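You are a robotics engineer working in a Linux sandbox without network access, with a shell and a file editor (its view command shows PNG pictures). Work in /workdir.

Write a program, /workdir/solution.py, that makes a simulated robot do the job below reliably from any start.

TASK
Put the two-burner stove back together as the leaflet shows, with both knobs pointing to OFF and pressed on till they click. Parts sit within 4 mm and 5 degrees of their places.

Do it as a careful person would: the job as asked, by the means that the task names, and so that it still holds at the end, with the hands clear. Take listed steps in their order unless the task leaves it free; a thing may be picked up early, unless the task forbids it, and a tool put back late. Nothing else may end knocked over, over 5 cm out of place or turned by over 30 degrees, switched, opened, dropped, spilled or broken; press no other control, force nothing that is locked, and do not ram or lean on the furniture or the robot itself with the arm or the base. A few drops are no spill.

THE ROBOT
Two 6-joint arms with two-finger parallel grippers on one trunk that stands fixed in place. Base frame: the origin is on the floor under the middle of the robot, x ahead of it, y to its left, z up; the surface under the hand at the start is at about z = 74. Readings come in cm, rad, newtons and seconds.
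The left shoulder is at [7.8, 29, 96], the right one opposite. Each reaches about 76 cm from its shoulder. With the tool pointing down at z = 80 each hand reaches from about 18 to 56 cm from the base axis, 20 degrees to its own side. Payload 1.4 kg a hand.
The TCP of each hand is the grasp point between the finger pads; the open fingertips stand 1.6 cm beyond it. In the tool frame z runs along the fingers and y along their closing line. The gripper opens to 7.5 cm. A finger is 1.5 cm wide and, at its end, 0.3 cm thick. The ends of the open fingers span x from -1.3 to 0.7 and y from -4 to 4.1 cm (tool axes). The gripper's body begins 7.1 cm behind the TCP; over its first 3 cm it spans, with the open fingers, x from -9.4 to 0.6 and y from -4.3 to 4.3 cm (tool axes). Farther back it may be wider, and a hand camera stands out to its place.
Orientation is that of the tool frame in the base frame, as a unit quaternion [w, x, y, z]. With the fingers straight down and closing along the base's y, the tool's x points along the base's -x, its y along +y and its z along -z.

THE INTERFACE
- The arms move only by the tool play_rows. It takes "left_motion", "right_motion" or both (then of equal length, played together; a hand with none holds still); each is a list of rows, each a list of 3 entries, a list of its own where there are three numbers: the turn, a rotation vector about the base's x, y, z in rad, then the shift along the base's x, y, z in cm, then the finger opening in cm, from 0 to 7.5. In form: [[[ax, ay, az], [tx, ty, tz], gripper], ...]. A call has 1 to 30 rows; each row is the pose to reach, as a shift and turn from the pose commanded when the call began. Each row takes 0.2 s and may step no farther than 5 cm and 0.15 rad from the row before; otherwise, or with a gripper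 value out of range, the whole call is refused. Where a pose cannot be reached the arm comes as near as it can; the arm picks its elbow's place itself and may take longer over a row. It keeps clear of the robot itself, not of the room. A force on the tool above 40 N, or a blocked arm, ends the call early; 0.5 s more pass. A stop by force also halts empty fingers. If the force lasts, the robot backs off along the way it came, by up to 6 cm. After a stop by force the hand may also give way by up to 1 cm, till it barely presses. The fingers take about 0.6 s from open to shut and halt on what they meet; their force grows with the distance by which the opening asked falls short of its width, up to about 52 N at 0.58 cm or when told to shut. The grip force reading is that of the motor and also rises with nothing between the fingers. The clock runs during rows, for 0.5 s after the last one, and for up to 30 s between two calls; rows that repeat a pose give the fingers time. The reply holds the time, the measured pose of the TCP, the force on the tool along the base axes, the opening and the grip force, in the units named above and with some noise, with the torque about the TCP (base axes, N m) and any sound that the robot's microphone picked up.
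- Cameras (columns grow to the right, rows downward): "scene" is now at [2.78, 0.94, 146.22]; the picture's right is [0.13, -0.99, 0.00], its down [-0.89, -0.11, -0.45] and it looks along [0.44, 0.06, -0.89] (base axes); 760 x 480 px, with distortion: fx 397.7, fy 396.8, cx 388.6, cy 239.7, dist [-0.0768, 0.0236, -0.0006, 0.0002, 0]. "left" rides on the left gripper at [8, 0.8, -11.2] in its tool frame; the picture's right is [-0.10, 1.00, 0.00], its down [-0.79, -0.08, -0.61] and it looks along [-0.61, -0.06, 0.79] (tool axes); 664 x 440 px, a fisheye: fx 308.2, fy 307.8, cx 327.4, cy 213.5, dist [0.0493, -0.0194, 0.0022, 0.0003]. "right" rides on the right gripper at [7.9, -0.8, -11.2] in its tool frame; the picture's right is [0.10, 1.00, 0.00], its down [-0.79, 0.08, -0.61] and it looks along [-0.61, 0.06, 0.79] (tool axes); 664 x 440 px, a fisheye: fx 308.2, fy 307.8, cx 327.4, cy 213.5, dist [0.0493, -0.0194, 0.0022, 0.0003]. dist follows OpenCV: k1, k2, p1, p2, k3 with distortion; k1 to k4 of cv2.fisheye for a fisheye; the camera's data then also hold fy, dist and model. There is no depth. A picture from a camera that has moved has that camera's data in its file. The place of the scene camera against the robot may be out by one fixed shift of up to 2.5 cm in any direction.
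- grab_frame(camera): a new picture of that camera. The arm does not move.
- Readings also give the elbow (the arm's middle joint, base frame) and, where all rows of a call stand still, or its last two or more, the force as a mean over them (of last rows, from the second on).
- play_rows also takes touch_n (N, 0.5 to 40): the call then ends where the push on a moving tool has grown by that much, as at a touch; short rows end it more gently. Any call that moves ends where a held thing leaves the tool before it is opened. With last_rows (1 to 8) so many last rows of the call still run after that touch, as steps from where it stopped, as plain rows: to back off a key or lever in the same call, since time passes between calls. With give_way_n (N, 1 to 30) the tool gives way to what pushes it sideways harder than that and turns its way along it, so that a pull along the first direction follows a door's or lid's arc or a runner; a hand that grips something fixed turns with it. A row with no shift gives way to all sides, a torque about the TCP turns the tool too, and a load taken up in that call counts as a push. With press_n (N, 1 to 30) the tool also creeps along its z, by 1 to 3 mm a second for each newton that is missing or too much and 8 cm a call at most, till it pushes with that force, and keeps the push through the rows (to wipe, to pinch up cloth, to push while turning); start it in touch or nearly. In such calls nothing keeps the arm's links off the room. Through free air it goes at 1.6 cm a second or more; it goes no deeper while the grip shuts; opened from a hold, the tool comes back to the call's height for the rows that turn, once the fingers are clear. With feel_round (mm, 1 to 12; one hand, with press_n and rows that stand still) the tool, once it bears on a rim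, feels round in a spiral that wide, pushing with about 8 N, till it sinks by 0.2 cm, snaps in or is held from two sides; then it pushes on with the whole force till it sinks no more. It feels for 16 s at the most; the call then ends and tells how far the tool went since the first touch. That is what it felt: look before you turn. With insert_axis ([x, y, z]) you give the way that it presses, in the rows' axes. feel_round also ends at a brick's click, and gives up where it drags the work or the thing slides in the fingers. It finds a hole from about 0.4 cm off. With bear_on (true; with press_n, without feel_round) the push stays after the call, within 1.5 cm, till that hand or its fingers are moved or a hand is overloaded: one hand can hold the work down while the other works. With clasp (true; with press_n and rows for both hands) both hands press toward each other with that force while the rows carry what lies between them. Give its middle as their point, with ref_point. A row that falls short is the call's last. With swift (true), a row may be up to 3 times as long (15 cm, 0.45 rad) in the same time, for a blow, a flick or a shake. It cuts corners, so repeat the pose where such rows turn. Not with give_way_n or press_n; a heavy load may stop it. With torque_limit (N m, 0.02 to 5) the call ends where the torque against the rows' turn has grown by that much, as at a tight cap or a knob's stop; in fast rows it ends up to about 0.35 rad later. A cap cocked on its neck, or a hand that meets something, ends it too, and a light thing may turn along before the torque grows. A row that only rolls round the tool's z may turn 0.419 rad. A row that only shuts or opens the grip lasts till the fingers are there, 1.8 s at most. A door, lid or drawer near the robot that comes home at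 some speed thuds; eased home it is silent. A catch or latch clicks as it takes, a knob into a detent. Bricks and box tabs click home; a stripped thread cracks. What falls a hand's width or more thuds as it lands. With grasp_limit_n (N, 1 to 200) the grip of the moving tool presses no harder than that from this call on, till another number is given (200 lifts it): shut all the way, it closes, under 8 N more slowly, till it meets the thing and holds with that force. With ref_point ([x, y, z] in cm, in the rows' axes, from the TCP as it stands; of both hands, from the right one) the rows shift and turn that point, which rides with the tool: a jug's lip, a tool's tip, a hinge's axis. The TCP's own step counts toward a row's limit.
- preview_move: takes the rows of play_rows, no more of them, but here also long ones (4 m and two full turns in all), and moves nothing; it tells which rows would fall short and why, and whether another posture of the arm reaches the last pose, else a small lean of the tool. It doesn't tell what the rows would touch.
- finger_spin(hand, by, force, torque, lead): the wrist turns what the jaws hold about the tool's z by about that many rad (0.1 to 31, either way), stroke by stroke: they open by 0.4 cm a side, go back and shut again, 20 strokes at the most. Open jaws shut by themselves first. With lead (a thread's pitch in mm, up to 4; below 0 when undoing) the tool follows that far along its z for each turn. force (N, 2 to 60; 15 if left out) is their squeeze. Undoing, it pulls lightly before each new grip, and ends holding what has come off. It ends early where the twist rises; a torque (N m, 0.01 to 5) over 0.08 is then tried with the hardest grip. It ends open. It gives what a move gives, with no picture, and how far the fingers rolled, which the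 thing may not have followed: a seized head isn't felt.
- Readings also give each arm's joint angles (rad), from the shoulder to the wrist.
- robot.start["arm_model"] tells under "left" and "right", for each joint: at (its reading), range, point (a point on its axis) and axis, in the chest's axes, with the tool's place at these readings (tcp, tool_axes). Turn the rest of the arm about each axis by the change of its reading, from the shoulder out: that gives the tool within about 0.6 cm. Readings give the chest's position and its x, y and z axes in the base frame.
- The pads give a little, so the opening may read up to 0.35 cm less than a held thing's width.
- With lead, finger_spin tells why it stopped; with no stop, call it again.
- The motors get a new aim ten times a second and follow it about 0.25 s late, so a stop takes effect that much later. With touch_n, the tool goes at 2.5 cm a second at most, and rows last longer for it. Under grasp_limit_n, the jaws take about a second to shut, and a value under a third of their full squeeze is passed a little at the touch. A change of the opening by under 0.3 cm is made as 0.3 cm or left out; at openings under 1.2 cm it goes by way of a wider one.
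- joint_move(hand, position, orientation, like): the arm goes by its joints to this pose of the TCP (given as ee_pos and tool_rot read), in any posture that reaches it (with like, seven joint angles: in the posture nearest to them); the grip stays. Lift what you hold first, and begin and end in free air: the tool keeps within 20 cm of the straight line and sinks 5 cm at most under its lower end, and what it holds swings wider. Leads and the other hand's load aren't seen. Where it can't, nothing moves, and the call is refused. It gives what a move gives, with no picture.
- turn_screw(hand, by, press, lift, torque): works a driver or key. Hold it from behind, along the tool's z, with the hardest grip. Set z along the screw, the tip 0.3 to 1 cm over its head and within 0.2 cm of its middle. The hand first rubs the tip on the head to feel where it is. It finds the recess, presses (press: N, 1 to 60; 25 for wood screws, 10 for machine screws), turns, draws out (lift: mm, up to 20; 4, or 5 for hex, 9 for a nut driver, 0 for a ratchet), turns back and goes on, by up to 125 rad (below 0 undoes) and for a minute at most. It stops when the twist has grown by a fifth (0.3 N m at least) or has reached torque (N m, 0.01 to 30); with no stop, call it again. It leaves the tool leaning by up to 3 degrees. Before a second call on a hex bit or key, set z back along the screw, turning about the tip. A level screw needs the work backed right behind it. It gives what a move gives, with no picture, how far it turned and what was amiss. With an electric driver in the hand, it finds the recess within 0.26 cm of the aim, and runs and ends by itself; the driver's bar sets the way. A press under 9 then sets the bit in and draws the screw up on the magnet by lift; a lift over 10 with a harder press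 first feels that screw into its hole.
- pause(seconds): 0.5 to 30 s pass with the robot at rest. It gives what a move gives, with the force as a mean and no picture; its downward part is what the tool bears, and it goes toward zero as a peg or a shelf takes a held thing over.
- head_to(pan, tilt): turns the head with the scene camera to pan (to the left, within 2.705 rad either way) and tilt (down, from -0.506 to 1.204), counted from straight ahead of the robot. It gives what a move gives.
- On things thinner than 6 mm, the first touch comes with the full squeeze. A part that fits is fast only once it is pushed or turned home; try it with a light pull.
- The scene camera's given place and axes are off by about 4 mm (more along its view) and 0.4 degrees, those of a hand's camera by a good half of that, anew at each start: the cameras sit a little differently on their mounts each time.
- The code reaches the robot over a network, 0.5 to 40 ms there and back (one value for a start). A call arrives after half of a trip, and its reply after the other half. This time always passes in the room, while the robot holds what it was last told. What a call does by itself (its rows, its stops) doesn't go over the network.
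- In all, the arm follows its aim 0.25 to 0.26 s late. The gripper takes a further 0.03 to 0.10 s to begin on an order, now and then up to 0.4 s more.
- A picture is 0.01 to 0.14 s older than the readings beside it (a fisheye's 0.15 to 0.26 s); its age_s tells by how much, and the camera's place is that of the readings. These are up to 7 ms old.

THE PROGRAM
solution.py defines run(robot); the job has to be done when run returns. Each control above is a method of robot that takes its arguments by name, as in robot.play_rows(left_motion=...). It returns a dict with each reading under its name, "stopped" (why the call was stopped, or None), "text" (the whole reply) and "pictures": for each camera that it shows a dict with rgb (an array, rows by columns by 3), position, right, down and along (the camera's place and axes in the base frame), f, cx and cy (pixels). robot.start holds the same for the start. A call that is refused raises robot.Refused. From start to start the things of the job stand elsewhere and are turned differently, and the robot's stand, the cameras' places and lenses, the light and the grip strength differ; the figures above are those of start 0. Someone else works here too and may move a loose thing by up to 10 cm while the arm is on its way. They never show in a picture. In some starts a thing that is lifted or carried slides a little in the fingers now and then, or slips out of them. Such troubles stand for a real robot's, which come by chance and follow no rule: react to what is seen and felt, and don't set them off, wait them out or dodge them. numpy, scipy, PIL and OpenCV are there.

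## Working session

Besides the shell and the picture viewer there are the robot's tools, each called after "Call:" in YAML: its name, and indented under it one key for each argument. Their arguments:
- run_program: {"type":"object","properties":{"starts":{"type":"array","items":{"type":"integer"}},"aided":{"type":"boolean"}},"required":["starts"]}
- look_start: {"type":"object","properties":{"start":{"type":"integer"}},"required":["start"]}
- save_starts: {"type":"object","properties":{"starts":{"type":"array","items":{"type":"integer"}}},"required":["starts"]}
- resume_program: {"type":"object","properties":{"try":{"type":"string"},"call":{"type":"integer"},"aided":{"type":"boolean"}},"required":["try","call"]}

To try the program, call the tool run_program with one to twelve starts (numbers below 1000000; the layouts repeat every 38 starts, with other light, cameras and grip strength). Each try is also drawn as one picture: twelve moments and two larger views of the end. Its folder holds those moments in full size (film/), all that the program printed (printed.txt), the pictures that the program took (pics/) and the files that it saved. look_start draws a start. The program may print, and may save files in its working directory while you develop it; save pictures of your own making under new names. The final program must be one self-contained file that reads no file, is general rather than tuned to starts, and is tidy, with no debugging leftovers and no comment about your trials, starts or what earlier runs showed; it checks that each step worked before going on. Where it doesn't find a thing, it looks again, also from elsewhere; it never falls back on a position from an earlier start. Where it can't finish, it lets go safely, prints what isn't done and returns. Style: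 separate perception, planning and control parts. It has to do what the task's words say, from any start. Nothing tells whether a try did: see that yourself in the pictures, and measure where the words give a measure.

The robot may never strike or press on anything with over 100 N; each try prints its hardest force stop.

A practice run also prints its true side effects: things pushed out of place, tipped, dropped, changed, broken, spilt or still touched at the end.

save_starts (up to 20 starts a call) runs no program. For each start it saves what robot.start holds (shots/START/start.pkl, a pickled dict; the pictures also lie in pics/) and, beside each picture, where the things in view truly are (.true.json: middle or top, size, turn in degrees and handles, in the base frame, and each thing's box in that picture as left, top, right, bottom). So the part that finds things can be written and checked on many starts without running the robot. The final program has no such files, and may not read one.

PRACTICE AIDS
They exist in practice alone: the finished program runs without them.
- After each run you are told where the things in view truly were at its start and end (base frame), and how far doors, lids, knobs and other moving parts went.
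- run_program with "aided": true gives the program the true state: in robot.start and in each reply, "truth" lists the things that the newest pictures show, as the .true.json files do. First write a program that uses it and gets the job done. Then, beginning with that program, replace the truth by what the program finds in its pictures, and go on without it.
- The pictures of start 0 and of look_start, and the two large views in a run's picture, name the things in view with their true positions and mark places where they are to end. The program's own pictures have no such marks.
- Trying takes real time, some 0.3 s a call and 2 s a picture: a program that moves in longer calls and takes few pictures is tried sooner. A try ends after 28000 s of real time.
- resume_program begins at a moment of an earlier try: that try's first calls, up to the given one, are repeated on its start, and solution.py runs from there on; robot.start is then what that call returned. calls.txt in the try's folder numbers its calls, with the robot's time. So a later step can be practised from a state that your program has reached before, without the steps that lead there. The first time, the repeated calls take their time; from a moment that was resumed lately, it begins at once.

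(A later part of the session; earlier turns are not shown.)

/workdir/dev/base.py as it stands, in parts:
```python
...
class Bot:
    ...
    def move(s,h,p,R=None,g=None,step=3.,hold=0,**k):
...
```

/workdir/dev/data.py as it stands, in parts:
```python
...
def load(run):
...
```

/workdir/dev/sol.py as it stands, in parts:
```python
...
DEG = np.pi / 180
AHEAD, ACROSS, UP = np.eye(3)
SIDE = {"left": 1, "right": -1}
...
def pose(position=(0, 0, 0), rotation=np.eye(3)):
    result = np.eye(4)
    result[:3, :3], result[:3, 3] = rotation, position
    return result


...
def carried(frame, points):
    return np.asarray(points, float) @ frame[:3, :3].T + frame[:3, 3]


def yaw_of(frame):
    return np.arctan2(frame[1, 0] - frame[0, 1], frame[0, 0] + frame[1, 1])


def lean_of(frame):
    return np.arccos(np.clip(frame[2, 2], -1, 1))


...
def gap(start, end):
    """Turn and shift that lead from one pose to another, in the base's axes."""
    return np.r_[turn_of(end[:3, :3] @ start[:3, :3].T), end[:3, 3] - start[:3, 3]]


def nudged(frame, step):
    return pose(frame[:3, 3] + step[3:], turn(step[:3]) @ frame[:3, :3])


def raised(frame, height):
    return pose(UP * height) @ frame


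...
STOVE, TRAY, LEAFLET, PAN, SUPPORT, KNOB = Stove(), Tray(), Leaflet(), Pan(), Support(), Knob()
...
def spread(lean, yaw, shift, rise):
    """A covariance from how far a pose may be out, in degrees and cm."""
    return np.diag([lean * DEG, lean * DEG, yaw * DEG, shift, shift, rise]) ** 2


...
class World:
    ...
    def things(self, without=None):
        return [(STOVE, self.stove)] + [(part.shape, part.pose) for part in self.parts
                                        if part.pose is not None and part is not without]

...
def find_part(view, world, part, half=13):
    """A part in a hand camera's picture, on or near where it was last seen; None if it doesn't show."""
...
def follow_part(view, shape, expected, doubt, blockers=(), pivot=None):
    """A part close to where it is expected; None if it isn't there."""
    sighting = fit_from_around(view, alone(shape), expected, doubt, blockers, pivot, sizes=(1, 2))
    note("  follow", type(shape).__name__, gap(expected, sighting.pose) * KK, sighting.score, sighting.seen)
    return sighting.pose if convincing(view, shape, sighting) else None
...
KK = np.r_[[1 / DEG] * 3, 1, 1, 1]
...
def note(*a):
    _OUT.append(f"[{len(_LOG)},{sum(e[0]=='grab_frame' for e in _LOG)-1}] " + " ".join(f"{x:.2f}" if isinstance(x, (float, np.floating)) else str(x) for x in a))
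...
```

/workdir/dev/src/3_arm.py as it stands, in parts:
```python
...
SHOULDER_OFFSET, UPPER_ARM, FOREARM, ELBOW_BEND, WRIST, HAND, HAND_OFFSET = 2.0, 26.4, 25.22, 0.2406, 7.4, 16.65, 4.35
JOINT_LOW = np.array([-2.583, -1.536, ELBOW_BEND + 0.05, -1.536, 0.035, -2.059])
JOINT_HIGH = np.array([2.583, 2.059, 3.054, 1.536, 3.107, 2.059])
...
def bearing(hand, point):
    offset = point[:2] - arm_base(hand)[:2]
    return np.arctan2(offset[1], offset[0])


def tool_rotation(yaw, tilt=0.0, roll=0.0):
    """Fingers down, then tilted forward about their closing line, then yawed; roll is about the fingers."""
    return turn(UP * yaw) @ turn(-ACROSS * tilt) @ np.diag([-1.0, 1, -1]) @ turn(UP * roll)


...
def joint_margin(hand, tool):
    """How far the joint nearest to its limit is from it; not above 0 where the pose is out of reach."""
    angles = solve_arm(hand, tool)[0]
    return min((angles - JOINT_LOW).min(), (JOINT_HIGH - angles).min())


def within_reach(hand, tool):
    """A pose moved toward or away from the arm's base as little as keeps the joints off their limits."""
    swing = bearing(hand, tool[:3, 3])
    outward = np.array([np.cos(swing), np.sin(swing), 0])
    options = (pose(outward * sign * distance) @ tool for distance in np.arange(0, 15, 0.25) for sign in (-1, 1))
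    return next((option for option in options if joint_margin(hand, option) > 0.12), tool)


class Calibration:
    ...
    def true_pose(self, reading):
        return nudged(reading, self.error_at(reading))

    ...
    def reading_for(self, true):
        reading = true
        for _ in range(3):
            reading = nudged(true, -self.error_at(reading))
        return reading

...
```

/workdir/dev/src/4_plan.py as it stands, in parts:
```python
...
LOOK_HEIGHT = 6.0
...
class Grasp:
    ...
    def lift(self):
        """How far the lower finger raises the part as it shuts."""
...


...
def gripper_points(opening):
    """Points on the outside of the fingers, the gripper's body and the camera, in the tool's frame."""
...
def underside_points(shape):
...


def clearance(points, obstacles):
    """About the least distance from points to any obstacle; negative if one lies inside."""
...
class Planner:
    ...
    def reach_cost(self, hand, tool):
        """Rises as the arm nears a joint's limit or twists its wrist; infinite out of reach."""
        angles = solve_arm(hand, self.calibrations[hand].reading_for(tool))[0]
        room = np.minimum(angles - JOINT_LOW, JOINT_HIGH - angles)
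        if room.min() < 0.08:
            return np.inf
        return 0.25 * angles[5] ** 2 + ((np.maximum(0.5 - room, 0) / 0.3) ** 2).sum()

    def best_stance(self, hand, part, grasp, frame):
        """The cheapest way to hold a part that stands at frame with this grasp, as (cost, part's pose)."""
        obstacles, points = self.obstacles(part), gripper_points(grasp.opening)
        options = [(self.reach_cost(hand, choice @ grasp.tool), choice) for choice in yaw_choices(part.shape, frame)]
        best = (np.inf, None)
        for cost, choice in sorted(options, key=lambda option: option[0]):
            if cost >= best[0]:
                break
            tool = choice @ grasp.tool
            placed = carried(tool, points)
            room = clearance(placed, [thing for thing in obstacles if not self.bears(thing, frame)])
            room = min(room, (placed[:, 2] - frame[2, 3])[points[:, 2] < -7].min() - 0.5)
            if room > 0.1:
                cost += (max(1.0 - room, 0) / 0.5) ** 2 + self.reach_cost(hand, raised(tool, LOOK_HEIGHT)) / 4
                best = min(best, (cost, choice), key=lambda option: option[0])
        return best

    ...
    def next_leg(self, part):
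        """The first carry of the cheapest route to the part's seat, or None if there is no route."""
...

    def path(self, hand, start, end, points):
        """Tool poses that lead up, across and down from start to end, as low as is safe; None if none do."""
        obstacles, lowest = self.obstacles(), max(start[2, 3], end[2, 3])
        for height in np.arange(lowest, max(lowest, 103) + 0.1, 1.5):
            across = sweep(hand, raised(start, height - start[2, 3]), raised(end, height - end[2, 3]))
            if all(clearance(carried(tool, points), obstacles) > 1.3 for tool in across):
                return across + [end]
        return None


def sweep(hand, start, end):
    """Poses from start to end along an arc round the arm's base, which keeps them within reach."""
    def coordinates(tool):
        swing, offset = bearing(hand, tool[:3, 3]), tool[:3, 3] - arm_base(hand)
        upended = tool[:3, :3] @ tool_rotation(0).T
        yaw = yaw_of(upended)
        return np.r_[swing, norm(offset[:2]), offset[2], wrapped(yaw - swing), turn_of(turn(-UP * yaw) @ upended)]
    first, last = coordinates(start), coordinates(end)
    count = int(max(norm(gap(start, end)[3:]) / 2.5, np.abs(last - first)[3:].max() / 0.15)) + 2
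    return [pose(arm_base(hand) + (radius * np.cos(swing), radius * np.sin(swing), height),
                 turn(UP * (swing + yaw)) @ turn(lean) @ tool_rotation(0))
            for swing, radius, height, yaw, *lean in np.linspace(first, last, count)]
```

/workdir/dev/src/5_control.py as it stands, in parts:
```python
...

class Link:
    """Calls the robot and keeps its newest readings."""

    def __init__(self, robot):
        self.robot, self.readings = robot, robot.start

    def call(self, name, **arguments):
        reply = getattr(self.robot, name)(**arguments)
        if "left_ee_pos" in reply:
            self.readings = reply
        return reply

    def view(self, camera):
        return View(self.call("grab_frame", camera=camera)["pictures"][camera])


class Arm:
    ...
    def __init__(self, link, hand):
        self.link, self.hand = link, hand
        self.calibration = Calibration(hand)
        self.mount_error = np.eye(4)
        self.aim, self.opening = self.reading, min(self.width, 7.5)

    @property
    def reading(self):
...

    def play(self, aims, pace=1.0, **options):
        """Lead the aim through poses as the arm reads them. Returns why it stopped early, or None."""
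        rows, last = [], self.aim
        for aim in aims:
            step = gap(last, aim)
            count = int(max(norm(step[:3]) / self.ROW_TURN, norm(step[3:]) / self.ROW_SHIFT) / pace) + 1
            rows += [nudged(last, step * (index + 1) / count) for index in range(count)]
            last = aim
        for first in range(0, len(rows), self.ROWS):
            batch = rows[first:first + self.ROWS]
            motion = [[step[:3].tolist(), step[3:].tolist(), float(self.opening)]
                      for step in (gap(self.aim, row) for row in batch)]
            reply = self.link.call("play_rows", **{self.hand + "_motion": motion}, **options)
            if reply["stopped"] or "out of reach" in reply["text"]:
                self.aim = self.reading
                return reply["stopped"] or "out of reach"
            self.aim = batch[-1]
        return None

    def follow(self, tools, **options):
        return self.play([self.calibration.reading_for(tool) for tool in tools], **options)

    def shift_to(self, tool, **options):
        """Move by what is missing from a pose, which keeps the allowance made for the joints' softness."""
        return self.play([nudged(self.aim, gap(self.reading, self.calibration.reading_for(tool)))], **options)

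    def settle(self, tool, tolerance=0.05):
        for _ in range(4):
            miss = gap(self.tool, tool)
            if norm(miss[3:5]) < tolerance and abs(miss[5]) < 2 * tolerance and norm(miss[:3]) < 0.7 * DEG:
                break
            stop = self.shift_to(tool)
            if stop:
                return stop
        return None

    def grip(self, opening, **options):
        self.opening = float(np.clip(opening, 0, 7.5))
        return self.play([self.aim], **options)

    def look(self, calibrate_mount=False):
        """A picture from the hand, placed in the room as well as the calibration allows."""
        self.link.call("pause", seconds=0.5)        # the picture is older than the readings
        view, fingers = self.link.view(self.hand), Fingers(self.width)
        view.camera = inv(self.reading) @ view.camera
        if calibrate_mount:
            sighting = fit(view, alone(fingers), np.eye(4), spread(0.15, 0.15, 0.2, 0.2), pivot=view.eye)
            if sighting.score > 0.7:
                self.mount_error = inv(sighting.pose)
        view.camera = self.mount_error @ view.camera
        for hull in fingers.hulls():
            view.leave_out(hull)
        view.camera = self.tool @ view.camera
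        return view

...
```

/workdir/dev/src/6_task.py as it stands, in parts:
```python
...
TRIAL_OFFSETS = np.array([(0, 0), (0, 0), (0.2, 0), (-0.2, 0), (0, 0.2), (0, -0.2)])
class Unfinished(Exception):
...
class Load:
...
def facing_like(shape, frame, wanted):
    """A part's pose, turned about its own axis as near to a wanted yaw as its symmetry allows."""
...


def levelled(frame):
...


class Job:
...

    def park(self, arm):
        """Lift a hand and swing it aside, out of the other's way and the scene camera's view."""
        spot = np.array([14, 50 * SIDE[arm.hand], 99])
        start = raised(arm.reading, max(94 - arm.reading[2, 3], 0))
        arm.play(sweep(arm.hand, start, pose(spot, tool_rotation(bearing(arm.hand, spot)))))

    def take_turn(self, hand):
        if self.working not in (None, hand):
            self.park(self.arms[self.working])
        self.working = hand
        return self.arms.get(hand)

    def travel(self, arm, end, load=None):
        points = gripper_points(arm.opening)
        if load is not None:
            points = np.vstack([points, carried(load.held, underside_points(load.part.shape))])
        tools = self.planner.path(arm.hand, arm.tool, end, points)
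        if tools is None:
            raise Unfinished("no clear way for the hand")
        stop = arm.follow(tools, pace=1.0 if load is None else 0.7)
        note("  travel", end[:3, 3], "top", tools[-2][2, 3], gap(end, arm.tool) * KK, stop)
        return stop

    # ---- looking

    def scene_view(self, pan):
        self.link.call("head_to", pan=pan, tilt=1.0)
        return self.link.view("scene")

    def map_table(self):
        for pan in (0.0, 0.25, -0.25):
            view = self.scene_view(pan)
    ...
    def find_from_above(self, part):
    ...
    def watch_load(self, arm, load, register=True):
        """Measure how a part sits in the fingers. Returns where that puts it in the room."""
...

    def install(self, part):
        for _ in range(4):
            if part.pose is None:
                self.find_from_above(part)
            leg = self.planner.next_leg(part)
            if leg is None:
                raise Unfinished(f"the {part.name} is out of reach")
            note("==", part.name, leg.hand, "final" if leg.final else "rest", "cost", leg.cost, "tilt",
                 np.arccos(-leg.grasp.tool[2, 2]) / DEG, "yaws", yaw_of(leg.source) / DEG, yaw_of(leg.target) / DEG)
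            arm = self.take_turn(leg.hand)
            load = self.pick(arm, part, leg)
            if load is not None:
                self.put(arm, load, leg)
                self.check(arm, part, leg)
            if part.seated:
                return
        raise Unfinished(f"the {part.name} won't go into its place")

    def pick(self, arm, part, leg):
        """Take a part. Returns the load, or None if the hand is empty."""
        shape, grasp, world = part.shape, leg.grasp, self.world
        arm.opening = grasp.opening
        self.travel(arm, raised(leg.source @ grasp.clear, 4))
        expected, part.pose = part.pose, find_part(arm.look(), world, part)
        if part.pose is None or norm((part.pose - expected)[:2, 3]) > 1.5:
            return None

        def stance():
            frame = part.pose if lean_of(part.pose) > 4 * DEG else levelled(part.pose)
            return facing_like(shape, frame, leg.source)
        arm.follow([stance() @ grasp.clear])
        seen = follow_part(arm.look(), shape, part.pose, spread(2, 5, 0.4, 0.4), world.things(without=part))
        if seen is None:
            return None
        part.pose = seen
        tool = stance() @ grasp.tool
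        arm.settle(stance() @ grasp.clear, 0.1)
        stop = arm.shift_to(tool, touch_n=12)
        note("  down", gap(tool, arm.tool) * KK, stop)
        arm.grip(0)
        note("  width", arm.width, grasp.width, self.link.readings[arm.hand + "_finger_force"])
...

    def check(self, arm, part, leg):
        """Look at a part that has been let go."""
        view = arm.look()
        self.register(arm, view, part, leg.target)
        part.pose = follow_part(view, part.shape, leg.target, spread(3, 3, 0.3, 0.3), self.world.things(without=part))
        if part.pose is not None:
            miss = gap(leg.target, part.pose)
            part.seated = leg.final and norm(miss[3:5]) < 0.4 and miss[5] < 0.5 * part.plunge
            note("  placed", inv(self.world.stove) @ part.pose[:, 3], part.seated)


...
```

View /tmp/a.png

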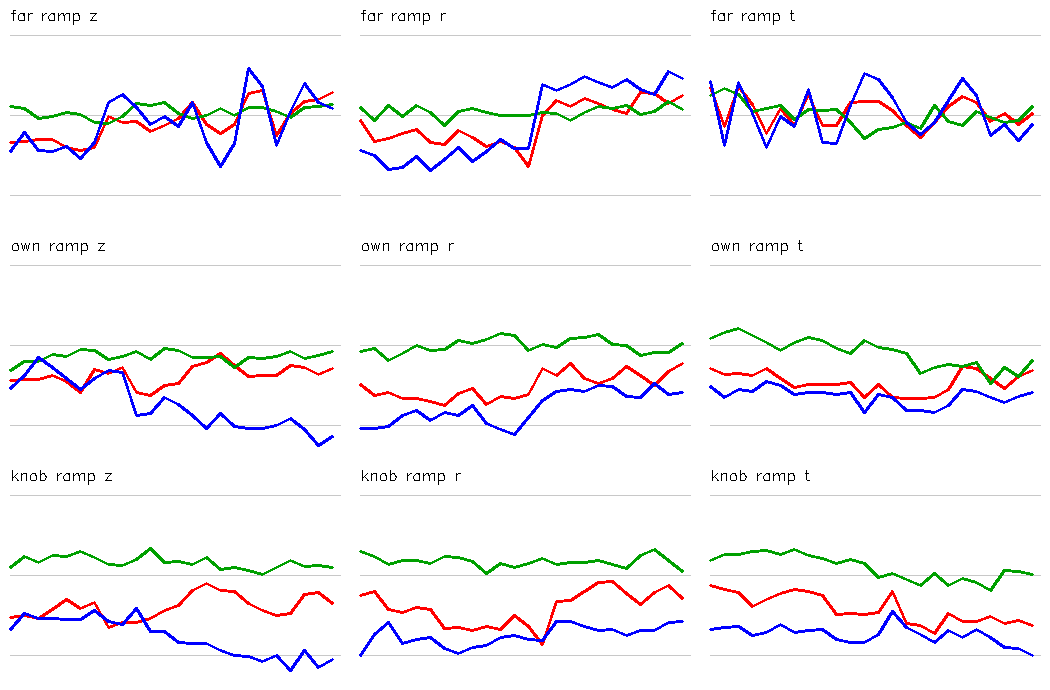

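```bash
cd /workdir/dev; python - <<'E'
def sub(f,a,b):
    s=open(f).read(); assert s.count(a)==1,(f,a,s.count(a)); open(f,'w').write(s.replace(a,b))
f='src/3_arm.py'
sub(f,"ELBOW_BEND + 0.05,","ELBOW_BEND + 0.17,")
sub(f,"np.arange(0, 15, 0.25)","np.arange(0, 15, 0.4)")
sub(f,"joint_margin(hand, option) > 0.12","joint_margin(hand, option) > 0.08")
f='src/4_plan.py'
sub(f,"if room.min() < 0.08:","if room.min() < 0.14:")
sub(f,"self.reach_cost(hand, raised(tool, LOOK_HEIGHT)) / 4","min(self.reach_cost(hand, raised(tool, 3)) / 4, 3)")
s=open(f).read()
a=s.index("    def path(self"); b=s.index("def sweep(")
s=s[:a]+'''    def path(self, hand, start, end, points):
        """Poses, as the arm reads them, from start to end and as low as is safe; None if there are none."""
        obstacles, calibration = self.obstacles(), self.calibrations[hand]
        start, end = calibration.reading_for(start), calibration.reading_for(end)
        for height in np.arange(min(start[2, 3], end[2, 3]), 105, 1.5):
            up, across, down = arch(hand, start, end, height)
            if all(clearance(carried(calibration.true_pose(tool), points), obstacles) > 1.5 for tool in across):
                return up + across + down
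        return None


def arch(hand, start, end, height):
    """Poses up from start to a height, across, and down to end, all within reach."""
    first, last = (raised(tool, max(height - tool[2, 3], 0)) for tool in (start, end))
    up = [raised(start, rise) for rise in np.arange(2, height - start[2, 3] - 0.5, 2)]
    down = [raised(end, rise) for rise in np.arange(0, height - end[2, 3] - 0.5, 2)[::-1]]
    return [[within_reach(hand, tool) for tool in stretch] for stretch in (up, sweep(hand, first, last), down or [end])]


'''+s[b:]
s=s.replace('"""Poses from start to end along an arc round the arm\'s base, which keeps them within reach."""','"""Poses from start to end along an arc round the arm\'s base."""')
open(f,'w').write(s)

f='src/5_control.py'
sub(f,'''class Link:''','''class Setback(Exception):
    """A step went wrong in a way that another attempt may mend."""


class Link:''')
sub(f,"        self.aim, self.opening = self.reading, min(self.width, 7.5)\n","""        self.aim, self.opening = self.reading, min(self.width, 7.5)
        self.sag = np.zeros(6)      # how far from its aim the tool comes to rest
""")
s=open(f).read()
a=s.index("    def play(self"); b=s.index("    def look(")
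s=s[:a]+'''    def play(self, aims, pace=1.0, **options):
        """Lead the aim through poses as the arm reads them. Returns whether a touch ended the move."""
        rows, last = [], self.aim
        for aim in aims:
            step = gap(last, aim)
            count = int(max(norm(step[:3]) / self.ROW_TURN, norm(step[3:]) / self.ROW_SHIFT) / pace) + 1
            rows += [nudged(last, step * (index + 1) / count) for index in range(count)]
            last = aim
        for first in range(0, len(rows), self.ROWS):
            batch = rows[first:first + self.ROWS]
            motion = [[step[:3].tolist(), step[3:].tolist(), float(self.opening)]
                      for step in (gap(self.aim, row) for row in batch)]
            reply = self.link.call("play_rows", **{self.hand + "_motion": motion}, **options)
            stop = reply["stopped"] or "out of reach" * ("out of reach" in reply["text"])
            self.aim = self.reading if stop else batch[-1]
            if stop and "touch_n" in options and "touch" in stop:
                return True
            if stop:
                raise Setback(stop)
        return False

    def follow(self, tools, **options):
        return self.play([nudged(self.calibration.reading_for(tool), -self.sag) for tool in tools], **options)

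    def settle(self, tool, run_up=1.8 * UP, tolerance=0.08):
        """Come slowly to a pose along one line, and again, till the sag on that line is allowed for."""
        for share in (0.9, 0.6, 0.5, 0.5, 0.4):
            self.follow([pose(run_up * rest) @ tool for rest in (1, 1, 0.75, 0.5, 0.25, 0)])
            miss = gap(tool, self.tool)
            self.sag += share * miss
            if norm(miss[3:5]) < tolerance and abs(miss[5]) < 0.25 and norm(miss[:3]) < 1 * DEG:
                return

    def grip(self, opening, **options):
        self.opening = float(np.clip(opening, 0, 7.5))
        self.play([self.aim], **options)

'''+s[b:]
open(f,'w').write(s)

f='src/6_task.py'
s=open(f).read()
a=s.index("    def park(self"); b=s.index("    # ---- looking")
s=s[:a]+'''    def park(self, arm):
        """Lift a hand and swing it aside, out of the other's way and the scene camera's view."""
        spot = np.array([14, 50 * SIDE[arm.hand], 99])
        arm.play(sum(arch(arm.hand, arm.reading, pose(spot, tool_rotation(bearing(arm.hand, spot))), 94), []))

    def take_turn(self, hand):
        if self.working not in (None, hand):
            self.park(self.arms[self.working])
        self.working = hand
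        return self.arms.get(hand)

    def travel(self, arm, end, load=None):
        points = gripper_points(arm.opening)
        if load is not None:
            points = np.vstack([points, carried(load.held, underside_points(load.part.shape))])
        aims = self.planner.path(arm.hand, arm.tool, end, points)
        if aims is None:
            raise Setback("no clear way for the hand")
        arm.play(aims, pace=1.0 if load is None else 0.7)

'''+s[b:]
a=s.index("    def install(self")
b=s.index("    def check(self")
s=s[:a]+'''    def install(self, part):
        for _ in range(5):
            if part.pose is None:
                self.find_from_above(part)
            leg = self.planner.next_leg(part)
            if leg is None:
                raise Unfinished(f"the {part.name} is out of reach")
            note("==", part.name, leg.hand, "final" if leg.final else "rest", "cost", leg.cost, "tilt",
                 np.arccos(-leg.grasp.tool[2, 2]) / DEG, "yaws", yaw_of(leg.source) / DEG, yaw_of(leg.target) / DEG)
            arm = self.take_turn(leg.hand)
            try:
                self.put(arm, self.pick(arm, part, leg), leg)
                self.check(arm, part, leg)
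            except Setback as reason:
                note("SETBACK", str(reason)[:80], arm.width)
                arm.grip(leg.grasp.opening)
                arm.play([within_reach(arm.hand, raised(arm.reading, rise)) for rise in (2, 4)])
            if part.seated:
                return
        raise Unfinished(f"the {part.name} won't go into its place")

    def pick(self, arm, part, leg):
        shape, grasp, world = part.shape, leg.grasp, self.world
        arm.opening = grasp.opening
        self.travel(arm, raised(leg.source @ grasp.clear, 4))
        expected, part.pose = part.pose, find_part(arm.look(), world, part)
        if part.pose is None or norm((part.pose - expected)[:2, 3]) > 1.5:
            raise Setback("it isn't where it was")

        def stance():
            frame = part.pose if lean_of(part.pose) > 4 * DEG else levelled(part.pose)
            return facing_like(shape, frame, leg.source)
        run_up = stance()[:3, :3] @ grasp.way_out * 0.5
        arm.settle(stance() @ grasp.clear, run_up, 0.3)
        seen = follow_part(arm.look(), shape, part.pose, spread(2, 5, 0.4, 0.4), world.things(without=part))
        if seen is None:
            raise Setback("it isn't where it was")
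        part.pose = seen
        tool = stance() @ grasp.tool
        arm.settle(stance() @ grasp.clear, run_up, 0.15)
        touched = arm.follow([tool], pace=0.16, touch_n=12)
        miss = gap(tool, arm.tool)
        arm.grip(0)
        note("  grip", miss * KK, touched, "width", arm.width, grasp.width)
        if abs(arm.width - grasp.width) > 0.6:
            raise Setback("the fingers have missed it")
        load, part.pose = Load(part, grasp, inv(grasp.tool) @ pose(grasp.lift)), None
        arm.play([within_reach(arm.hand, raised(arm.aim, rise)) for rise in (1, 2, 3)])
        self.watch_load(arm, load, register=False)
        note("  in hand", gap(tool @ inv(grasp.tool), tool @ load.held) * KK)
        return load

    def line_up(self, arm, load, goal):
        for _ in range(3):
            arm.settle(goal @ inv(load.held))
            miss = gap(self.watch_load(arm, load), goal)
            note("  servo", miss * KK)
            if norm(miss[3:5]) < 0.13 and abs(miss[5]) < 0.4 and norm(miss[:3]) < 2.5 * DEG:
                return

    def put(self, arm, load, leg):
        part, goal = load.part, leg.target
        hover = (part.plunge if leg.final else 0.3) + 0.55
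        self.travel(arm, raised(goal @ inv(load.held), hover + LOOK_HEIGHT), load)
        self.watch_load(arm, load)
        for offset in TRIAL_OFFSETS:
            self.line_up(arm, load, pose(np.r_[offset, hover]) @ goal)
            touched = arm.follow([pose(np.r_[offset, -0.15]) @ goal @ inv(load.held)], pace=0.16, touch_n=12)
            if part.shape is KNOB and leg.final:
                note("  down", gap(goal, arm.tool @ load.held) * KK, touched, self.link.readings[arm.hand + "_contact_force"])
                arm.play([arm.aim] * 10, press_n=20, insert_axis=[0, 0, -1])
                note("  pressed", self.link.readings["text"][-300:])
            miss = gap(goal, self.watch_load(arm, load))
            note("  down", miss * KK, touched, self.link.readings[arm.hand + "_contact_force"])
            if miss[5] < 0.5 * part.plunge or not leg.final:
                break
            arm.play([raised(arm.aim, hover + 0.5)], pace=0.3)
        arm.follow([raised(arm.tool, load.grasp.lift[2])])
        arm.grip(min(load.grasp.opening, arm.width + 1.4))
        out = pose(goal[:3, :3] @ load.grasp.way_out) @ arm.aim
        arm.play([within_reach(arm.hand, aim) for aim in (out, raised(out, 3))], pace=0.4)

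'''+s[b:]
open(f,'w').write(s)
E
cat > /workdir/dev/n.sh <<'E'
#!/bin/bash
# n.sh run : short notes
grep -av "follow \|  stove\|survey\|candidate\|^\[[0-9]*,0\]" /workdir/runs/$1*/notes.txt | cut -c1-${2:-150}
E
chmod +x n.sh; ./build.sh
```

```text
(no output)
```

Call:
run_program:
  starts: [0]
  aided: true

```text
start 0: the program ran to its end; ended at 741 s after 456 calls; force stops 0; side effects: none; picture: runs/013_start0/film.png
truly, at the start (base frame, cm): two-burner stove middle [38.4, 7.1, 77.7], turned -93.0 degrees; drip pan middle [30.8, 56.3, 75.0], turned -177.0 degrees; large burner cup middle [58.2, -26.7, 75.4], turned 15.0 degrees; large flame ring middle [47.2, 38.1, 75.2], turned 119.0 degrees; large burner cap middle [37.6, -24.6, 75.0], turned -91.0 degrees; pan support middle [51.7, 55.8, 77.0], turned -90.0 degrees; drip pan middle [32.3, -40.4, 75.0], turned -91.0 degrees; small burner cup middle [58.1, 41.2, 75.4], turned -5.0 degrees; small flame ring middle [46.8, -24.8, 75.2], turned -91.0 degrees; small burner cap middle [38.0, 40.0, 75.0], turned -90.0 degrees; pan support middle [51.1, -40.6, 77.0], turned -91.0 degrees; stove knob middle [28.8, 40.0, 75.5], turned -55.0 degrees; stove knob middle [26.7, -28.7, 75.5], turned 8.0 degrees; blue stove tray middle [42.2, -35.1, 74.6], turned -91.0 degrees; stove leaflet middle [69.8, 11.0, 87.3], turned -85.0 degrees
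truly, at the end (base frame, cm): two-burner stove middle [38.4, 7.1, 77.7], turned -93.0 degrees; drip pan middle [41.4, 19.0, 80.8], turned 117.0 degrees; large burner cup middle [41.3, 19.0, 81.5], turned 70.0 degrees; large flame ring middle [41.4, 19.0, 82.7], turned 25.0 degrees; large burner cap middle [41.3, 18.9, 83.6], turned -65.0 degrees; pan support middle [41.3, 18.9, 82.8], turned -93.0 degrees; drip pan middle [40.1, -5.1, 80.8], turned -34.0 degrees; small burner cup middle [40.0, -5.0, 81.5], turned -69.0 degrees; small flame ring middle [39.9, -5.1, 82.7], turned -64.0 degrees; small burner cap middle [39.9, -5.0, 83.6], turned -152.0 degrees; pan support middle [40.2, -5.1, 82.8], turned -93.0 degrees; stove knob middle [27.5, 12.7, 81.5], turned -93.0 degrees; stove knob middle [27.0, 2.7, 81.5], turned -93.0 degrees; green stove tray middle [42.8, 50.4, 74.6], turned -90.0 degrees; blue stove tray middle [42.2, -35.1, 74.6], turned -91.0 degrees
```

```bash
cd /workdir/dev; ./n.sh 013 130 | tail -n +9 | grep -v "in hand"
```

```text
[29,8] == left drip pan left final cost 1.70 tilt 56.00 yaws 109.12 41.81
[40,10]   grip [-0.04 -0.07 -0.16 -0.03 -0.11  0.03] False width 0.44 0.40
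[51,13]   servo [-0.14 -0.26 -0.09  0.   -0.2  -0.  ]
[58,14]   servo [-0.04 -0.26 -0.07  0.08 -0.05 -0.  ]
[61,15]   down [ 0.33 -0.41 -0.08  0.12  0.05  0.02] False [-0.2, 0.4, 1.9]
[66,16]   placed [ 3.34 12.07 -0.03  1.  ] True
[66,16] == right drip pan right final cost 1.72 tilt 56.00 yaws -75.01 -18.19
[77,18]   grip [ 0.19 -0.07  0.06  0.   -0.01  0.02] False width 0.42 0.40
[87,21]   servo [-0.17 -0.03  0.23  0.01  0.   -0.06]
[90,22]   down [ 0.25 -0.08 -0.22 -0.22 -0.12  0.1 ] False [0.8, 0.1, 1.5]
[95,23]   placed [  3.26 -12.13  -0.02   1.  ] True
[95,23] == large burner cup right final cost 1.83 tilt 32.00 yaws -0.02 56.81
[105,25]   grip [-0.16 -0.1   0.18 -0.02 -0.04  0.07] False width 5.61 5.80
[116,28]   servo [ 0.23 -0.34 -0.25 -0.06 -0.11 -0.05]
[119,29]   down [ 0.41  0.33  0.15  0.13  0.1  -0.03] False [3.3, 4.2, 1.8]
[124,30]   placed [ 3.32 12.01  0.24  1.  ] True
[124,30] == small burner cup left final cost 0.49 tilt 15.00 yaws 14.99 -48.19
[136,32]   grip [ 0.14 -0.02 -0.25  0.08 -0.05  0.02] False width 4.45 4.60
[148,35]   servo [-0.61 -0.45  0.07 -0.11 -0.02 -0.14]
[151,36]   down [-2.31 -2.05 -0.14  0.2  -0.18 -0.14] False [0.9, -2.1, 5.5]
[156,37]   placed [  3.24 -11.96   0.21   1.  ] True
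[156,37] == large flame ring left final cost 0.34 tilt 0.00 yaws 75.49 -18.19
[165,39]   grip [-0.12  0.05  0.01  0.04  0.03 -0.05] False width 5.88 6.00
[176,42]   servo [ 1.34  4.33 -0.1  -0.09  0.04  0.01]
[181,43]   servo [-0.72 -2.5   0.24 -0.09  0.06  0.01]
[186,44]   servo [ 0.02 -0.21  0.11  0.12  0.03 -0.01]
[189,45]   down [ 0.16  0.55  0.03 -0.06 -0.04  0.16] False [2.9, -1.4, 7.0]
[194,46]   placed [ 3.21 12.06  1.65  1.  ] True
[194,46] == small flame ring right final cost 0.11 tilt 8.00 yaws 15.00 41.81
[204,48]   grip [ 0.19  0.18 -0.2   0.08 -0.01  0.01] False width 4.66 4.80
[214,51]   servo [-0.11  0.07 -0.01 -0.13  0.04  0.07]
[221,52]   servo [-0.41 -0.11  0.12 -0.17 -0.09  0.02]
[224,53]   servo [ 0.25 -0.27  0.    0.03  0.04  0.03]
[227,54]   down [-0.81  0.51 -0.23 -0.07 -0.03 -0.15] False [3.1, 2.0, 4.8]
[232,55]   placed [  3.12 -12.08   1.66   1.  ] True
[232,55] == large burner cap right final cost 2.15 tilt 36.00 yaws 30.02 56.81
[241,57]   grip [ 0.19  0.12 -0.08 -0.03  0.   -0.06] False width 6.02 6.20
[255,60]   servo [ 1.49  0.7  -0.05 -0.21  0.19  0.14]
[262,61]   servo [-0.2   0.04 -0.   -0.17 -0.04 -0.06]
[266,62]   servo [ 0.11 -0.39  0.08 -0.01  0.01 -0.13]
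[269,63]   down [ 1.34 -0.78 -0.1   0.07  0.2  -0.13] False [0.4, -0.7, 0.3]
[274,64]   placed [ 3.21 11.94  2.89  1.  ] True
[274,64] == small burner cap left final cost 0.36 tilt 15.00 yaws 15.00 -48.19
[285,66]   grip [ 0.12  0.23  0.04 -0.09 -0.05 -0.14] False width 4.85 5.00
[297,69]   servo [-0.42 -0.45  0.13  0.   -0.03  0.14]
[300,70]   down [-0.39  0.68  0.08 -0.04 -0.05 -0.24] False [3.5, -2.7, 1.5]
[305,71]   placed [  3.1  -11.98   2.83   1.  ] True
[305,71] == left pan support left final cost 0.25 tilt 8.00 yaws -0.05 -3.19
[314,73]   grip [-0.2   0.11  0.11  0.02  0.09  0.03] False width 0.48 0.45
[326,76]   servo [0.08 0.25 0.03 0.02 0.08 0.02]
[329,77]   down [-0.05 -0.04  0.   -0.05 -0.06 -0.  ] False [0.6, 0.0, 3.3]
[334,78]   placed [ 3.18 11.93  0.01  1.  ] True
[334,78] == right pan support right final cost 0.19 tilt 0.00 yaws -1.17 -3.19
[345,80]   grip [-0.04  0.07  0.2  -0.04  0.01 -0.13] False width 0.48 0.45
[356,83]   servo [ 0.31 -0.01  0.12 -0.12  0.09  0.07]
[359,84]   servo [ 0.25  0.08  0.1  -0.03  0.12 -0.03]
[362,85]   down [-0.07 -0.06 -0.07  0.1  -0.06 -0.01] False [-0.2, 0.2, 1.7]
[367,86]   placed [  3.33 -12.07  -0.01   1.  ] True
[367,86] == left knob left final cost 0.09 tilt 0.00 yaws 32.77 -3.19
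[378,88]   grip [ 0.06  0.15 -0.15  0.08 -0.04  0.02] False width 1.10 1.06
[387,91]   servo [ 0.    0.35  0.28 -0.04 -0.03  0.08]
[388,91]    !! play_rows stopped in row 5 (left hand): the force on the tool changed by as much as was asked []
[388,91] SETBACK stopped in row 5 (left hand): the force on the tool changed by as much as was as 1.10
[393,92] == left knob left final cost 0.14 tilt 0.00 yaws -9.77 -3.19
[403,94]   grip [-0.09  0.14  0.26  0.11 -0.09  0.01] False width 1.10 1.06
[412,97]   servo [-0.18  0.94 -0.1  -0.04 -0.13 -0.01]
[415,98]   servo [-0.09  0.29 -0.3  -0.03  0.01 -0.1 ]
[416,98]   down [ 0.11 -0.05  0.29  0.04  0.02  0.08] False [-0.3, 0.8, 10.8]
[417,98]    !! play_rows  ['heard: snap']
[417,98]   pressed .19, -0.047, 0.0, 1.826, 1.361, 1.571, -0.002]
right_elbow: [6.3, -30.7, 122.4]
left joints allow a turn about the tool's z of: [2.618, -1.571]
chest position: [0.0, -0.01, 95.99]
chest axes: [[1.0, 0.0, 0.0002], [0.0, 1.0, 0.0001], [-0.0002, -0.0001, 1.0]]
head pan, tilt: [0.002, 1.002]
heard: snap
[419,99]   down [-0.1   0.05  0.18  0.01 -0.    0.02] False [0.3, -0.2, 20.3]
[424,100]   placed [-10.26   5.02   0.24   1.  ] True
[424,100] == right knob right final cost 0.95 tilt 0.00 yaws 96.14 -3.19
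[435,102]   grip [ 0.1  -0.17 -0.18 -0.02 -0.07 -0.14] False width 1.10 1.06
[445,105]   servo [-0.15 -0.16 -0.28  0.02  0.01 -0.03]
[446,105]   down [ 0.03 -0.19  0.29 -0.01  0.01  0.06] False [-0.3, -0.9, 6.9]
[447,105]    !! play_rows  ['heard: snap']
[447,105]   pressed s: [0.918, 0.634, 0.0, 1.595, 0.88, 1.553, 0.991]
right_elbow: [16.71, -16.02, 117.29]
right joints allow a turn about the tool's z of: [1.047, -3.142]
chest position: [0.0, -0.0, 95.99]
chest axes: [[1.0, 0.0, 0.0001], [0.0, 1.0, 0.0], [-0.0001, 0.0, 1.0]]
head pan, tilt: [0.002, 1.002]
heard: snap
[449,106]   down [-0.01 -0.39  0.23  0.07  0.02 -0.11] False [2.5, 0.4, 21.2]
[454,107]   placed [-10.21  -4.99   0.14   1.  ] True
```

View /workdir/runs/013_start0/film.png

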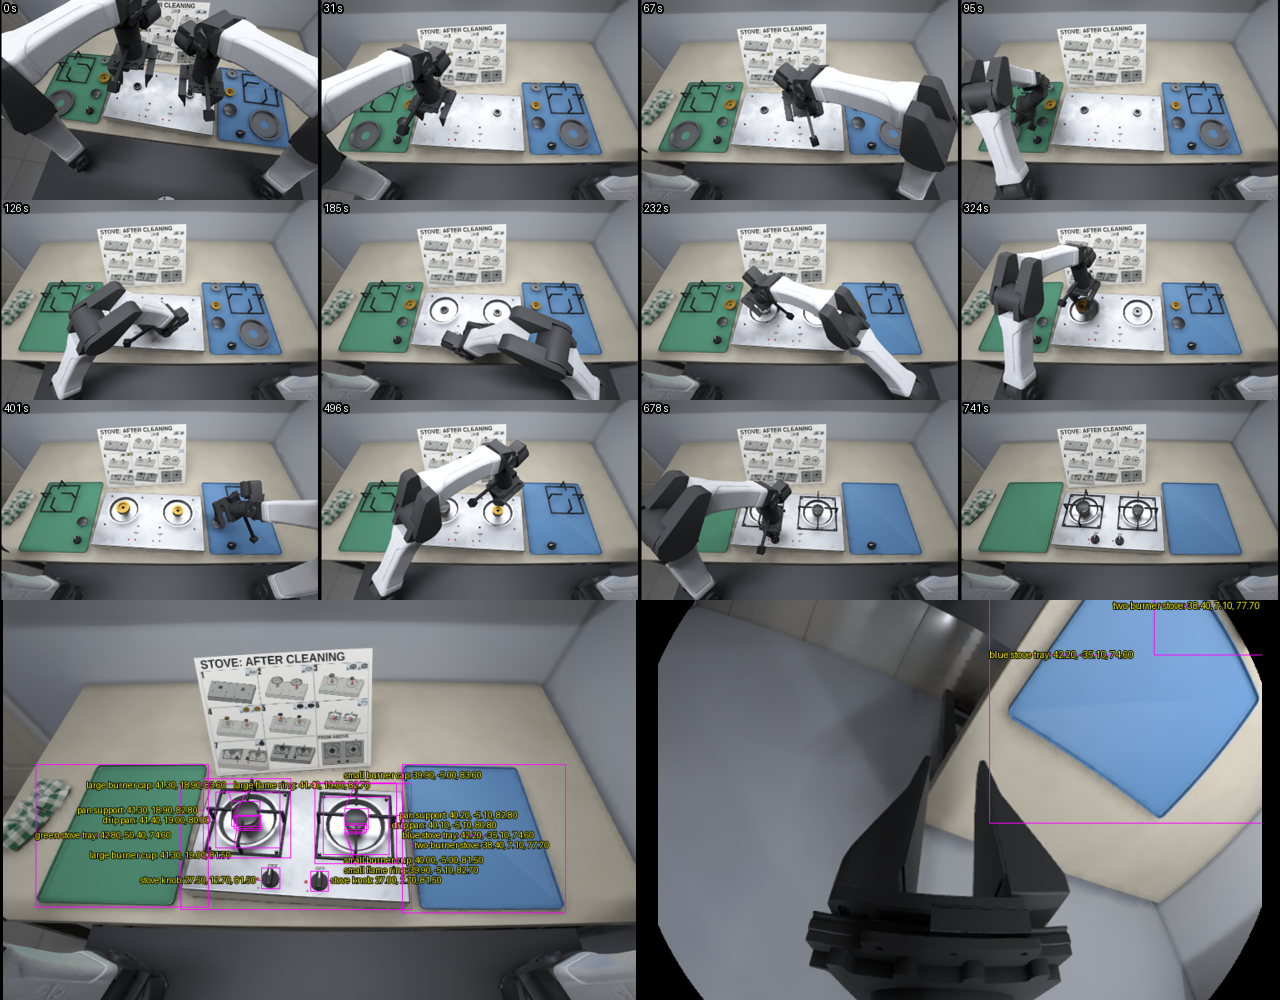

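```bash
cd /workdir/dev
python - <<'E'
import pickle,glob
L=pickle.load(open(glob.glob('/workdir/runs/013*/log.pkl')[0],'rb'))
r=L[416][2]; print([k for k in r if not k.startswith(('left','right'))], r.get('heard'))
print(L[387][2]['text'][:400])
E
ls -la ../runs/013*/ | head -20; du -sh ../runs; df -h /workdir | tail -1
```

```text
['stopped', 'text', 'time_s', 'chest position', 'chest axes', 'head pan, tilt', 'heard', 'truth', 'pictures'] snap
time_s: 634.9
left_ee_pos: [27.38, 12.89, 83.14]
left_tool_rot: [-0.024, 0.031, 0.999, -0.013]
left_contact_force: [0.5, -0.9, 2.5]
left_ft_torque: [0.02, -0.08, -0.02]
left_gripper_width: 1.1
left_finger_force: 51.6
left_joint angles: [0.569, 0.337, 0.0, 2.061, 0.77, 1.524, 0.506]
left_elbow: [15.0, 24.19, 120.88]
right_ee_pos: [14.0, -50.07, 99.12]
right_tool_rot: [0.001, 0.561, 0.828, 0.0]
righ
total 96272
drwxr-xr-x  4 agent agent     4096 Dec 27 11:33 .
drwxr-xr-x 21 agent agent     4096 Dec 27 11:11 ..
-rw-r--r--  1 agent agent     9566 Jan  1  1970 calls.txt
drwxr-xr-x  2 agent agent     4096 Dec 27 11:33 film
-rw-r--r--  1 agent agent  1370816 Jan  1  1970 film.png
-rw-r--r--  1 agent agent 97076293 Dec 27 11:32 log.pkl
-rw-r--r--  1 agent agent    20412 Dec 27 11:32 notes.txt
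drwxr-xr-x  2 agent agent    12288 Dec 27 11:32 pics
-rw-r--r--  1 agent agent        0 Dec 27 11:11 printed.txt
-rw-r--r--  1 agent agent    69817 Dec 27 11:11 solution.py
922M	../runs
/dev/vda        252G  2.4G   79G   3% /
```

```bash
cd /workdir/dev; ls ../runs/013*/pics | head -6; python - <<'E'
import pickle,glob,cv2,numpy as np
L=pickle.load(open(glob.glob('/workdir/runs/013*/log.pkl')[0],'rb'))
P=[(i,k['camera'],r['pictures'][k['camera']]) for i,(n,k,r,_) in enumerate(L) if n=='grab_frame']
F=sorted(glob.glob('/workdir/runs/013*/pics/*.png')); print(len(P),len(F),F[:5],P[1][:2])
for f in F[:6]:
    im=cv2.imread(f)[...,::-1]
    print(f,[j for j in range(6) if P[j][2]['rgb'].shape==im.shape and (P[j][2]['rgb']==im).all()])
print(L[30][2].get('truth'))
E
sed -n 1,3p ../runs/013*/calls.txt; grep -a "follow\|  stove" ../runs/013*/notes.txt | awk '{k=$2 $3; if($2=="stove"){k="stove"; for(i=1;i<=NF;i++) if($i=="sd") s=$(i-2)} else s=$(NF-1); a[k]=a[k]" "s} END{for(k in a) print k":"a[k]}'
```

```text
000_left.json
000_left.png
000_right.json
000_right.png
000_scene.json
000_scene.png
108 111 ['/workdir/runs/013_start0/pics/000_left.png', '/workdir/runs/013_start0/pics/000_right.png', '/workdir/runs/013_start0/pics/000_scene.png', '/workdir/runs/013_start0/pics/006_scene.png', '/workdir/runs/013_start0/pics/010_left.png'] (6, 'left')
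/workdir/runs/013_start0/pics/000_left.png []
/workdir/runs/013_start0/pics/000_right.png []
/workdir/runs/013_start0/pics/000_scene.png []
/workdir/runs/013_start0/pics/006_scene.png [0]
/workdir/runs/013_start0/pics/010_left.png [1]
/workdir/runs/013_start0/pics/014_left.png [2]
[{'name': 'two-burner stove', 'centre': [38.4, 7.1, 77.7], 'size': [47.0, 28.8, 7.4], 'yaw': -93.0, 'tilt': 0, 'foot_top_z': [74.0, 81.4]}, {'name': 'drip pan', 'centre': [30.8, 56.3, 75.0], 'size': [14.4, 14.4, 1.2], 'yaw': -177.0, 'tilt': 0, 'foot_top_z': [74.4, 75.6]}, {'name': 'large burner cup', 'centre': [58.2, -26.7, 75.4], 'size': [5.8, 5.8, 2.1], 'yaw': 15.0, 'tilt': 0, 'foot_top_z': [74.4, 76.5]}, {'name': 'large flame ring', 'centre': [47.2, 38.1, 75.2], 'size': [6.0, 6.0, 1.7], 'yaw': 119.0, 'tilt': 0, 'foot_top_z': [74.4, 76.1]}, {'name': 'large burner cap', 'centre': [37.6, -24.6, 75.0], 'size': [6.2, 6.2, 1.2], 'yaw': -91.0, 'tilt': 0, 'foot_top_z': [74.4, 75.6]}, {'name': 'pan support', 'centre': [51.7, 55.8, 77.0], 'size': [17.0, 17.0, 5.2], 'yaw': -90.0, 'tilt': 0, 'foot_top_z': [74.4, 79.6]}, {'name': 'drip pan', 'centre': [32.3, -40.4, 75.0], 'size': [14.4, 14.4, 1.2], 'yaw': -91.0, 'tilt': 0, 'foot_top_z': [74.4, 75.6]}, {'name': 'small burner cup', 'centre': [58.1, 41.2, 75.4], 'size': [4.6, 4.6, 2.1], 'yaw': -5.0, 'tilt': 0, 'foot_top_z': [74.4, 76.5]}, {'name': 'small flame ring', 'centre': [46.8, -24.8, 75.2], 'size': [4.8, 4.8, 1.7], 'yaw': -91.0, 'tilt': 0, 'foot_top_z': [74.4, 76.1]}, {'name': 'small burner cap', 'centre': [38.0, 40.0, 75.0], 'size': [5.0, 5.0, 1.2], 'yaw': -90.0, 'tilt': 0, 'foot_top_z': [74.4, 75.6]}, {'name': 'pan support', 'centre': [51.1, -40.6, 77.0], 'size': [17.0, 17.0, 5.2], 'yaw': -91.0, 'tilt': 0, 'foot_top_z': [74.4, 79.6]}, {'name': 'stove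 knob', 'centre': [28.8, 40.0, 75.5], 'size': [3.6, 3.4, 2.3], 'yaw': -55.0, 'tilt': 0, 'foot_top_z': [74.4, 76.7]}, {'name': 'stove knob', 'centre': [26.7, -28.7, 75.5], 'size': [3.6, 3.4, 2.3], 'yaw': 8.0, 'tilt': 0, 'foot_top_z': [74.4, 76.7]}, {'name': 'green stove tray', 'centre': [42.8, 50.4, 74.6], 'size': [32.0, 39.0, 1.2], 'yaw': -90.0, 'tilt': 0, 'foot_top_z': [74.0, 75.2]}, {'name': 'blue stove tray', 'centre': [42.2, -35.1, 74.6], 'size': [32.0, 39.0, 1.2], 'yaw': -91.0, 'tilt': 0, 'foot_top_z': [74.0, 75.2]}]
1 5.2 s play_rows
2 11.7 s play_rows
3 12.8 s head_to
followSocket: 0.67 0.71 0.62 0.62 0.52 0.59 0.78 0.68 0.77 0.75 0.63 0.83 0.75 0.74 0.61 0.56 0.63 0.68 0.68 0.84 0.75 0.73 0.68 0.73 0.71 0.72 0.77 0.86
stove: 0.80 0.70 0.68 0.57 0.75 0.78 0.42 0.50 0.67 0.63 0.61 0.56 0.78 0.75 0.74 0.74 0.78 0.83 0.79 0.80 0.79 0.80 0.85 0.83 0.74 0.72 0.75 0.74 0.82 0.72 0.50 0.57 0.57 0.56 0.72 0.82 0.70 0.74 0.83 0.88 0.82 0.73 0.87 0.78 0.72 0.72 0.77 0.73 0.76 0.74 0.77 0.72 0.76 0.66 0.74 0.68 0.74 0.51 0.68
followPan: 0.63 0.77 0.62 0.63 0.63 0.55 0.51 0.58 0.61 0.52 0.56 0.54 0.54
followCap: 0.76 0.64 0.71 0.64 0.66 0.64 0.57 0.67 0.75 0.89 0.86 0.82 0.60 0.69
followKnob: 0.81 0.88 0.82 0.79 0.83 0.84 0.79 0.79 0.81 0.83 0.88 0.76 0.84 0.77 0.79 0.85 0.83
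followSupport: 0.86 0.87 0.77 0.85 0.83 0.81 0.88 0.87 0.84 0.86 0.86 0.80 0.82
```

```bash
cd /workdir; cat > /tmp/t3.py <<'E'
import json,glob,numpy as np
for s in range(26):
    T={}
    for f in glob.glob(f'shots/{s}/pics/*.true.json'):
        d=json.load(open(f)); d=d if isinstance(d,list) else d.get('things',d)
        for t in d: T[t['name'],round(t['centre'][1])]=t
    out=[]
    for (n,_),t in T.items():
        c=np.array(t['centre'])
        if n=='two-burner stove': st=f"stove {c[0]:.0f},{c[1]:.0f},{t['yaw']+90:.0f}"
        elif n=='stove leaflet': lf=f"leaf {c[0]:.0f},{c[1]:.0f}"
        elif 'tray' not in n:
            d=np.hypot(c[0]-6,abs(c[1])-30)
            if d>(58 if n!='pan support' else 56) or t.get('tilt',0)>1: out.append(f"{n[:1]}{n.split()[-1]}({c[0]:.0f},{c[1]:.0f},z{t['foot_top_z'][0]}) d{d:.0f}"+(f" tilt{t['tilt']}" if t.get('tilt') else ''))
    print(s,st,lf,len(T),'; '.join(out))
E
python /tmp/t3.py
```

```text
0 stove 38,7,-3 leaf 70,11 15 
1 stove 43,-3,1 leaf 70,11 15 lcup(73,-32,z74.0) d67
2 stove 50,2,3 leaf 70,11 15 lcup(66,-28,z74.4) d60; psupport(62,50,z74.4) d59; scup(66,36,z74.4) d61; psupport(62,-46,z74.4) d58
3 stove 43,-8,2 leaf 70,11 16 lring(49,22,z74.3) d44 tilt2
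4 stove 44,-3,0 leaf 70,11 14 sring(52,-32,z74.3) d46 tilt4
5 stove 45,8,-1 leaf 70,11 15 lcup(65,-23,z74.4) d60; psupport(59,57,z74.4) d59; scup(64,44,z74.4) d60
6 stove 48,-8,1 leaf 70,11 15 lcup(64,-40,z74.4) d59
7 stove 41,12,1 leaf 70,11 15 psupport(57,60,z74.4) d59
8 stove 50,12,0 leaf 70,11 15 lcup(71,-17,z74.4) d66; psupport(61,62,z74.4) d63; scup(69,42,z74.4) d64; psupport(62,-35,z74.4) d57
9 stove 40,1,0 leaf 70,1 16 sring(65,-30,z74.0) d59
10 stove 38,13,0 leaf 64,12 16 sring(59,-19,z73.7) d54 tilt12
11 stove 45,6,-1 leaf 64,12 14 lcup(69,-22,z73.8) d63 tilt5; psupport(57,56,z74.4) d58
12 stove 40,-3,0 leaf 64,12 15 lcup(64,-34,z73.8) d58 tilt5; scap(38,25,z74.3) d32 tilt4
13 stove 44,2,-1 leaf 70,2 15 sring(68,-32,z74.0) d62
14 stove 44,7,0 leaf 70,2 14 psupport(58,56,z74.4) d58; scup(64,41,z74.4) d59; sring(72,-19,z74.0) d66
15 stove 50,-8,3 leaf 70,2 14 lcup(78,-44,z74.0) d73; psupport(62,40,z74.4) d57; scup(67,24,z74.4) d61; scap(47,21,z74.2) d42 tilt4; psupport(62,-56,z74.4) d62Traceback (most recent call last):
  File "/tmp/t3.py", line 14, in <module>
    if d>(58 if n!='pan support' else 56) or t.get('tilt',0)>1: out.append(f"{n[:1]}{n.split()[-1]}({c[0]:.0f},{c[1]:.0f},z{t['foot_top_z'][0]}) d{d:.0f}"+(f" tilt{t['tilt']}" if t.get('tilt') else ''))
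                                                                                                                            ~^^^^^^^^^^^^^^
KeyError: 'foot_top_z'
```

```bash
cd /workdir; sed -i "s/t\['foot_top_z'\]\[0\]/c[2]/; s/for s in range(26)/for s in range(16,26)/" /tmp/t3.py; python /tmp/t3.py
```

```text
Traceback (most recent call last):
  File "/tmp/t3.py", line 15, in <module>
    print(s,st,lf,len(T),'; '.join(out))
               ^^
NameError: name 'lf' is not defined. Did you mean: 'f'?
```

```bash
cd /workdir; sed -i "s/^    out=\[\]/    out=[]; lf=st=''/" /tmp/t3.py; python /tmp/t3.py
```

```text
16 stove 50,-3,0  16 lcup(76,-31,z75.0) d71; lring(58,28,z75.3) d52 tilt2; psupport(64,46,z77.0) d60; scup(68,31,z75.4) d62; sring(76,-39,z74.8) d70; psupport(62,-52,z77.0) d60; rcloth(56,68,z75.3) d63
17 stove 46,2,2  15 lcup(65,-29,z75.4) d59
18 stove 43,-3,0  16 
19 stove 43,3,2  15 
20 stove 40,12,0  15 
21 stove 51,7,-4  15 lcup(64,-23,z75.4) d59; psupport(62,55,z77.0) d61; scup(65,38,z75.4) d60; psupport(62,-40,z77.0) d57
22 stove 47,2,0  15 lcup(75,-27,z75.0) d69; scup(64,30,z75.4) d58; rcloth(51,73,z75.3) d62
23 stove 36,-3,0 leaf 70,-4 16 lcup(68,-33,z75.0) d62
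24 stove 38,-9,0  14 
25 stove 40,-8,0  16 lcup(73,-35,z75.0) d68
```

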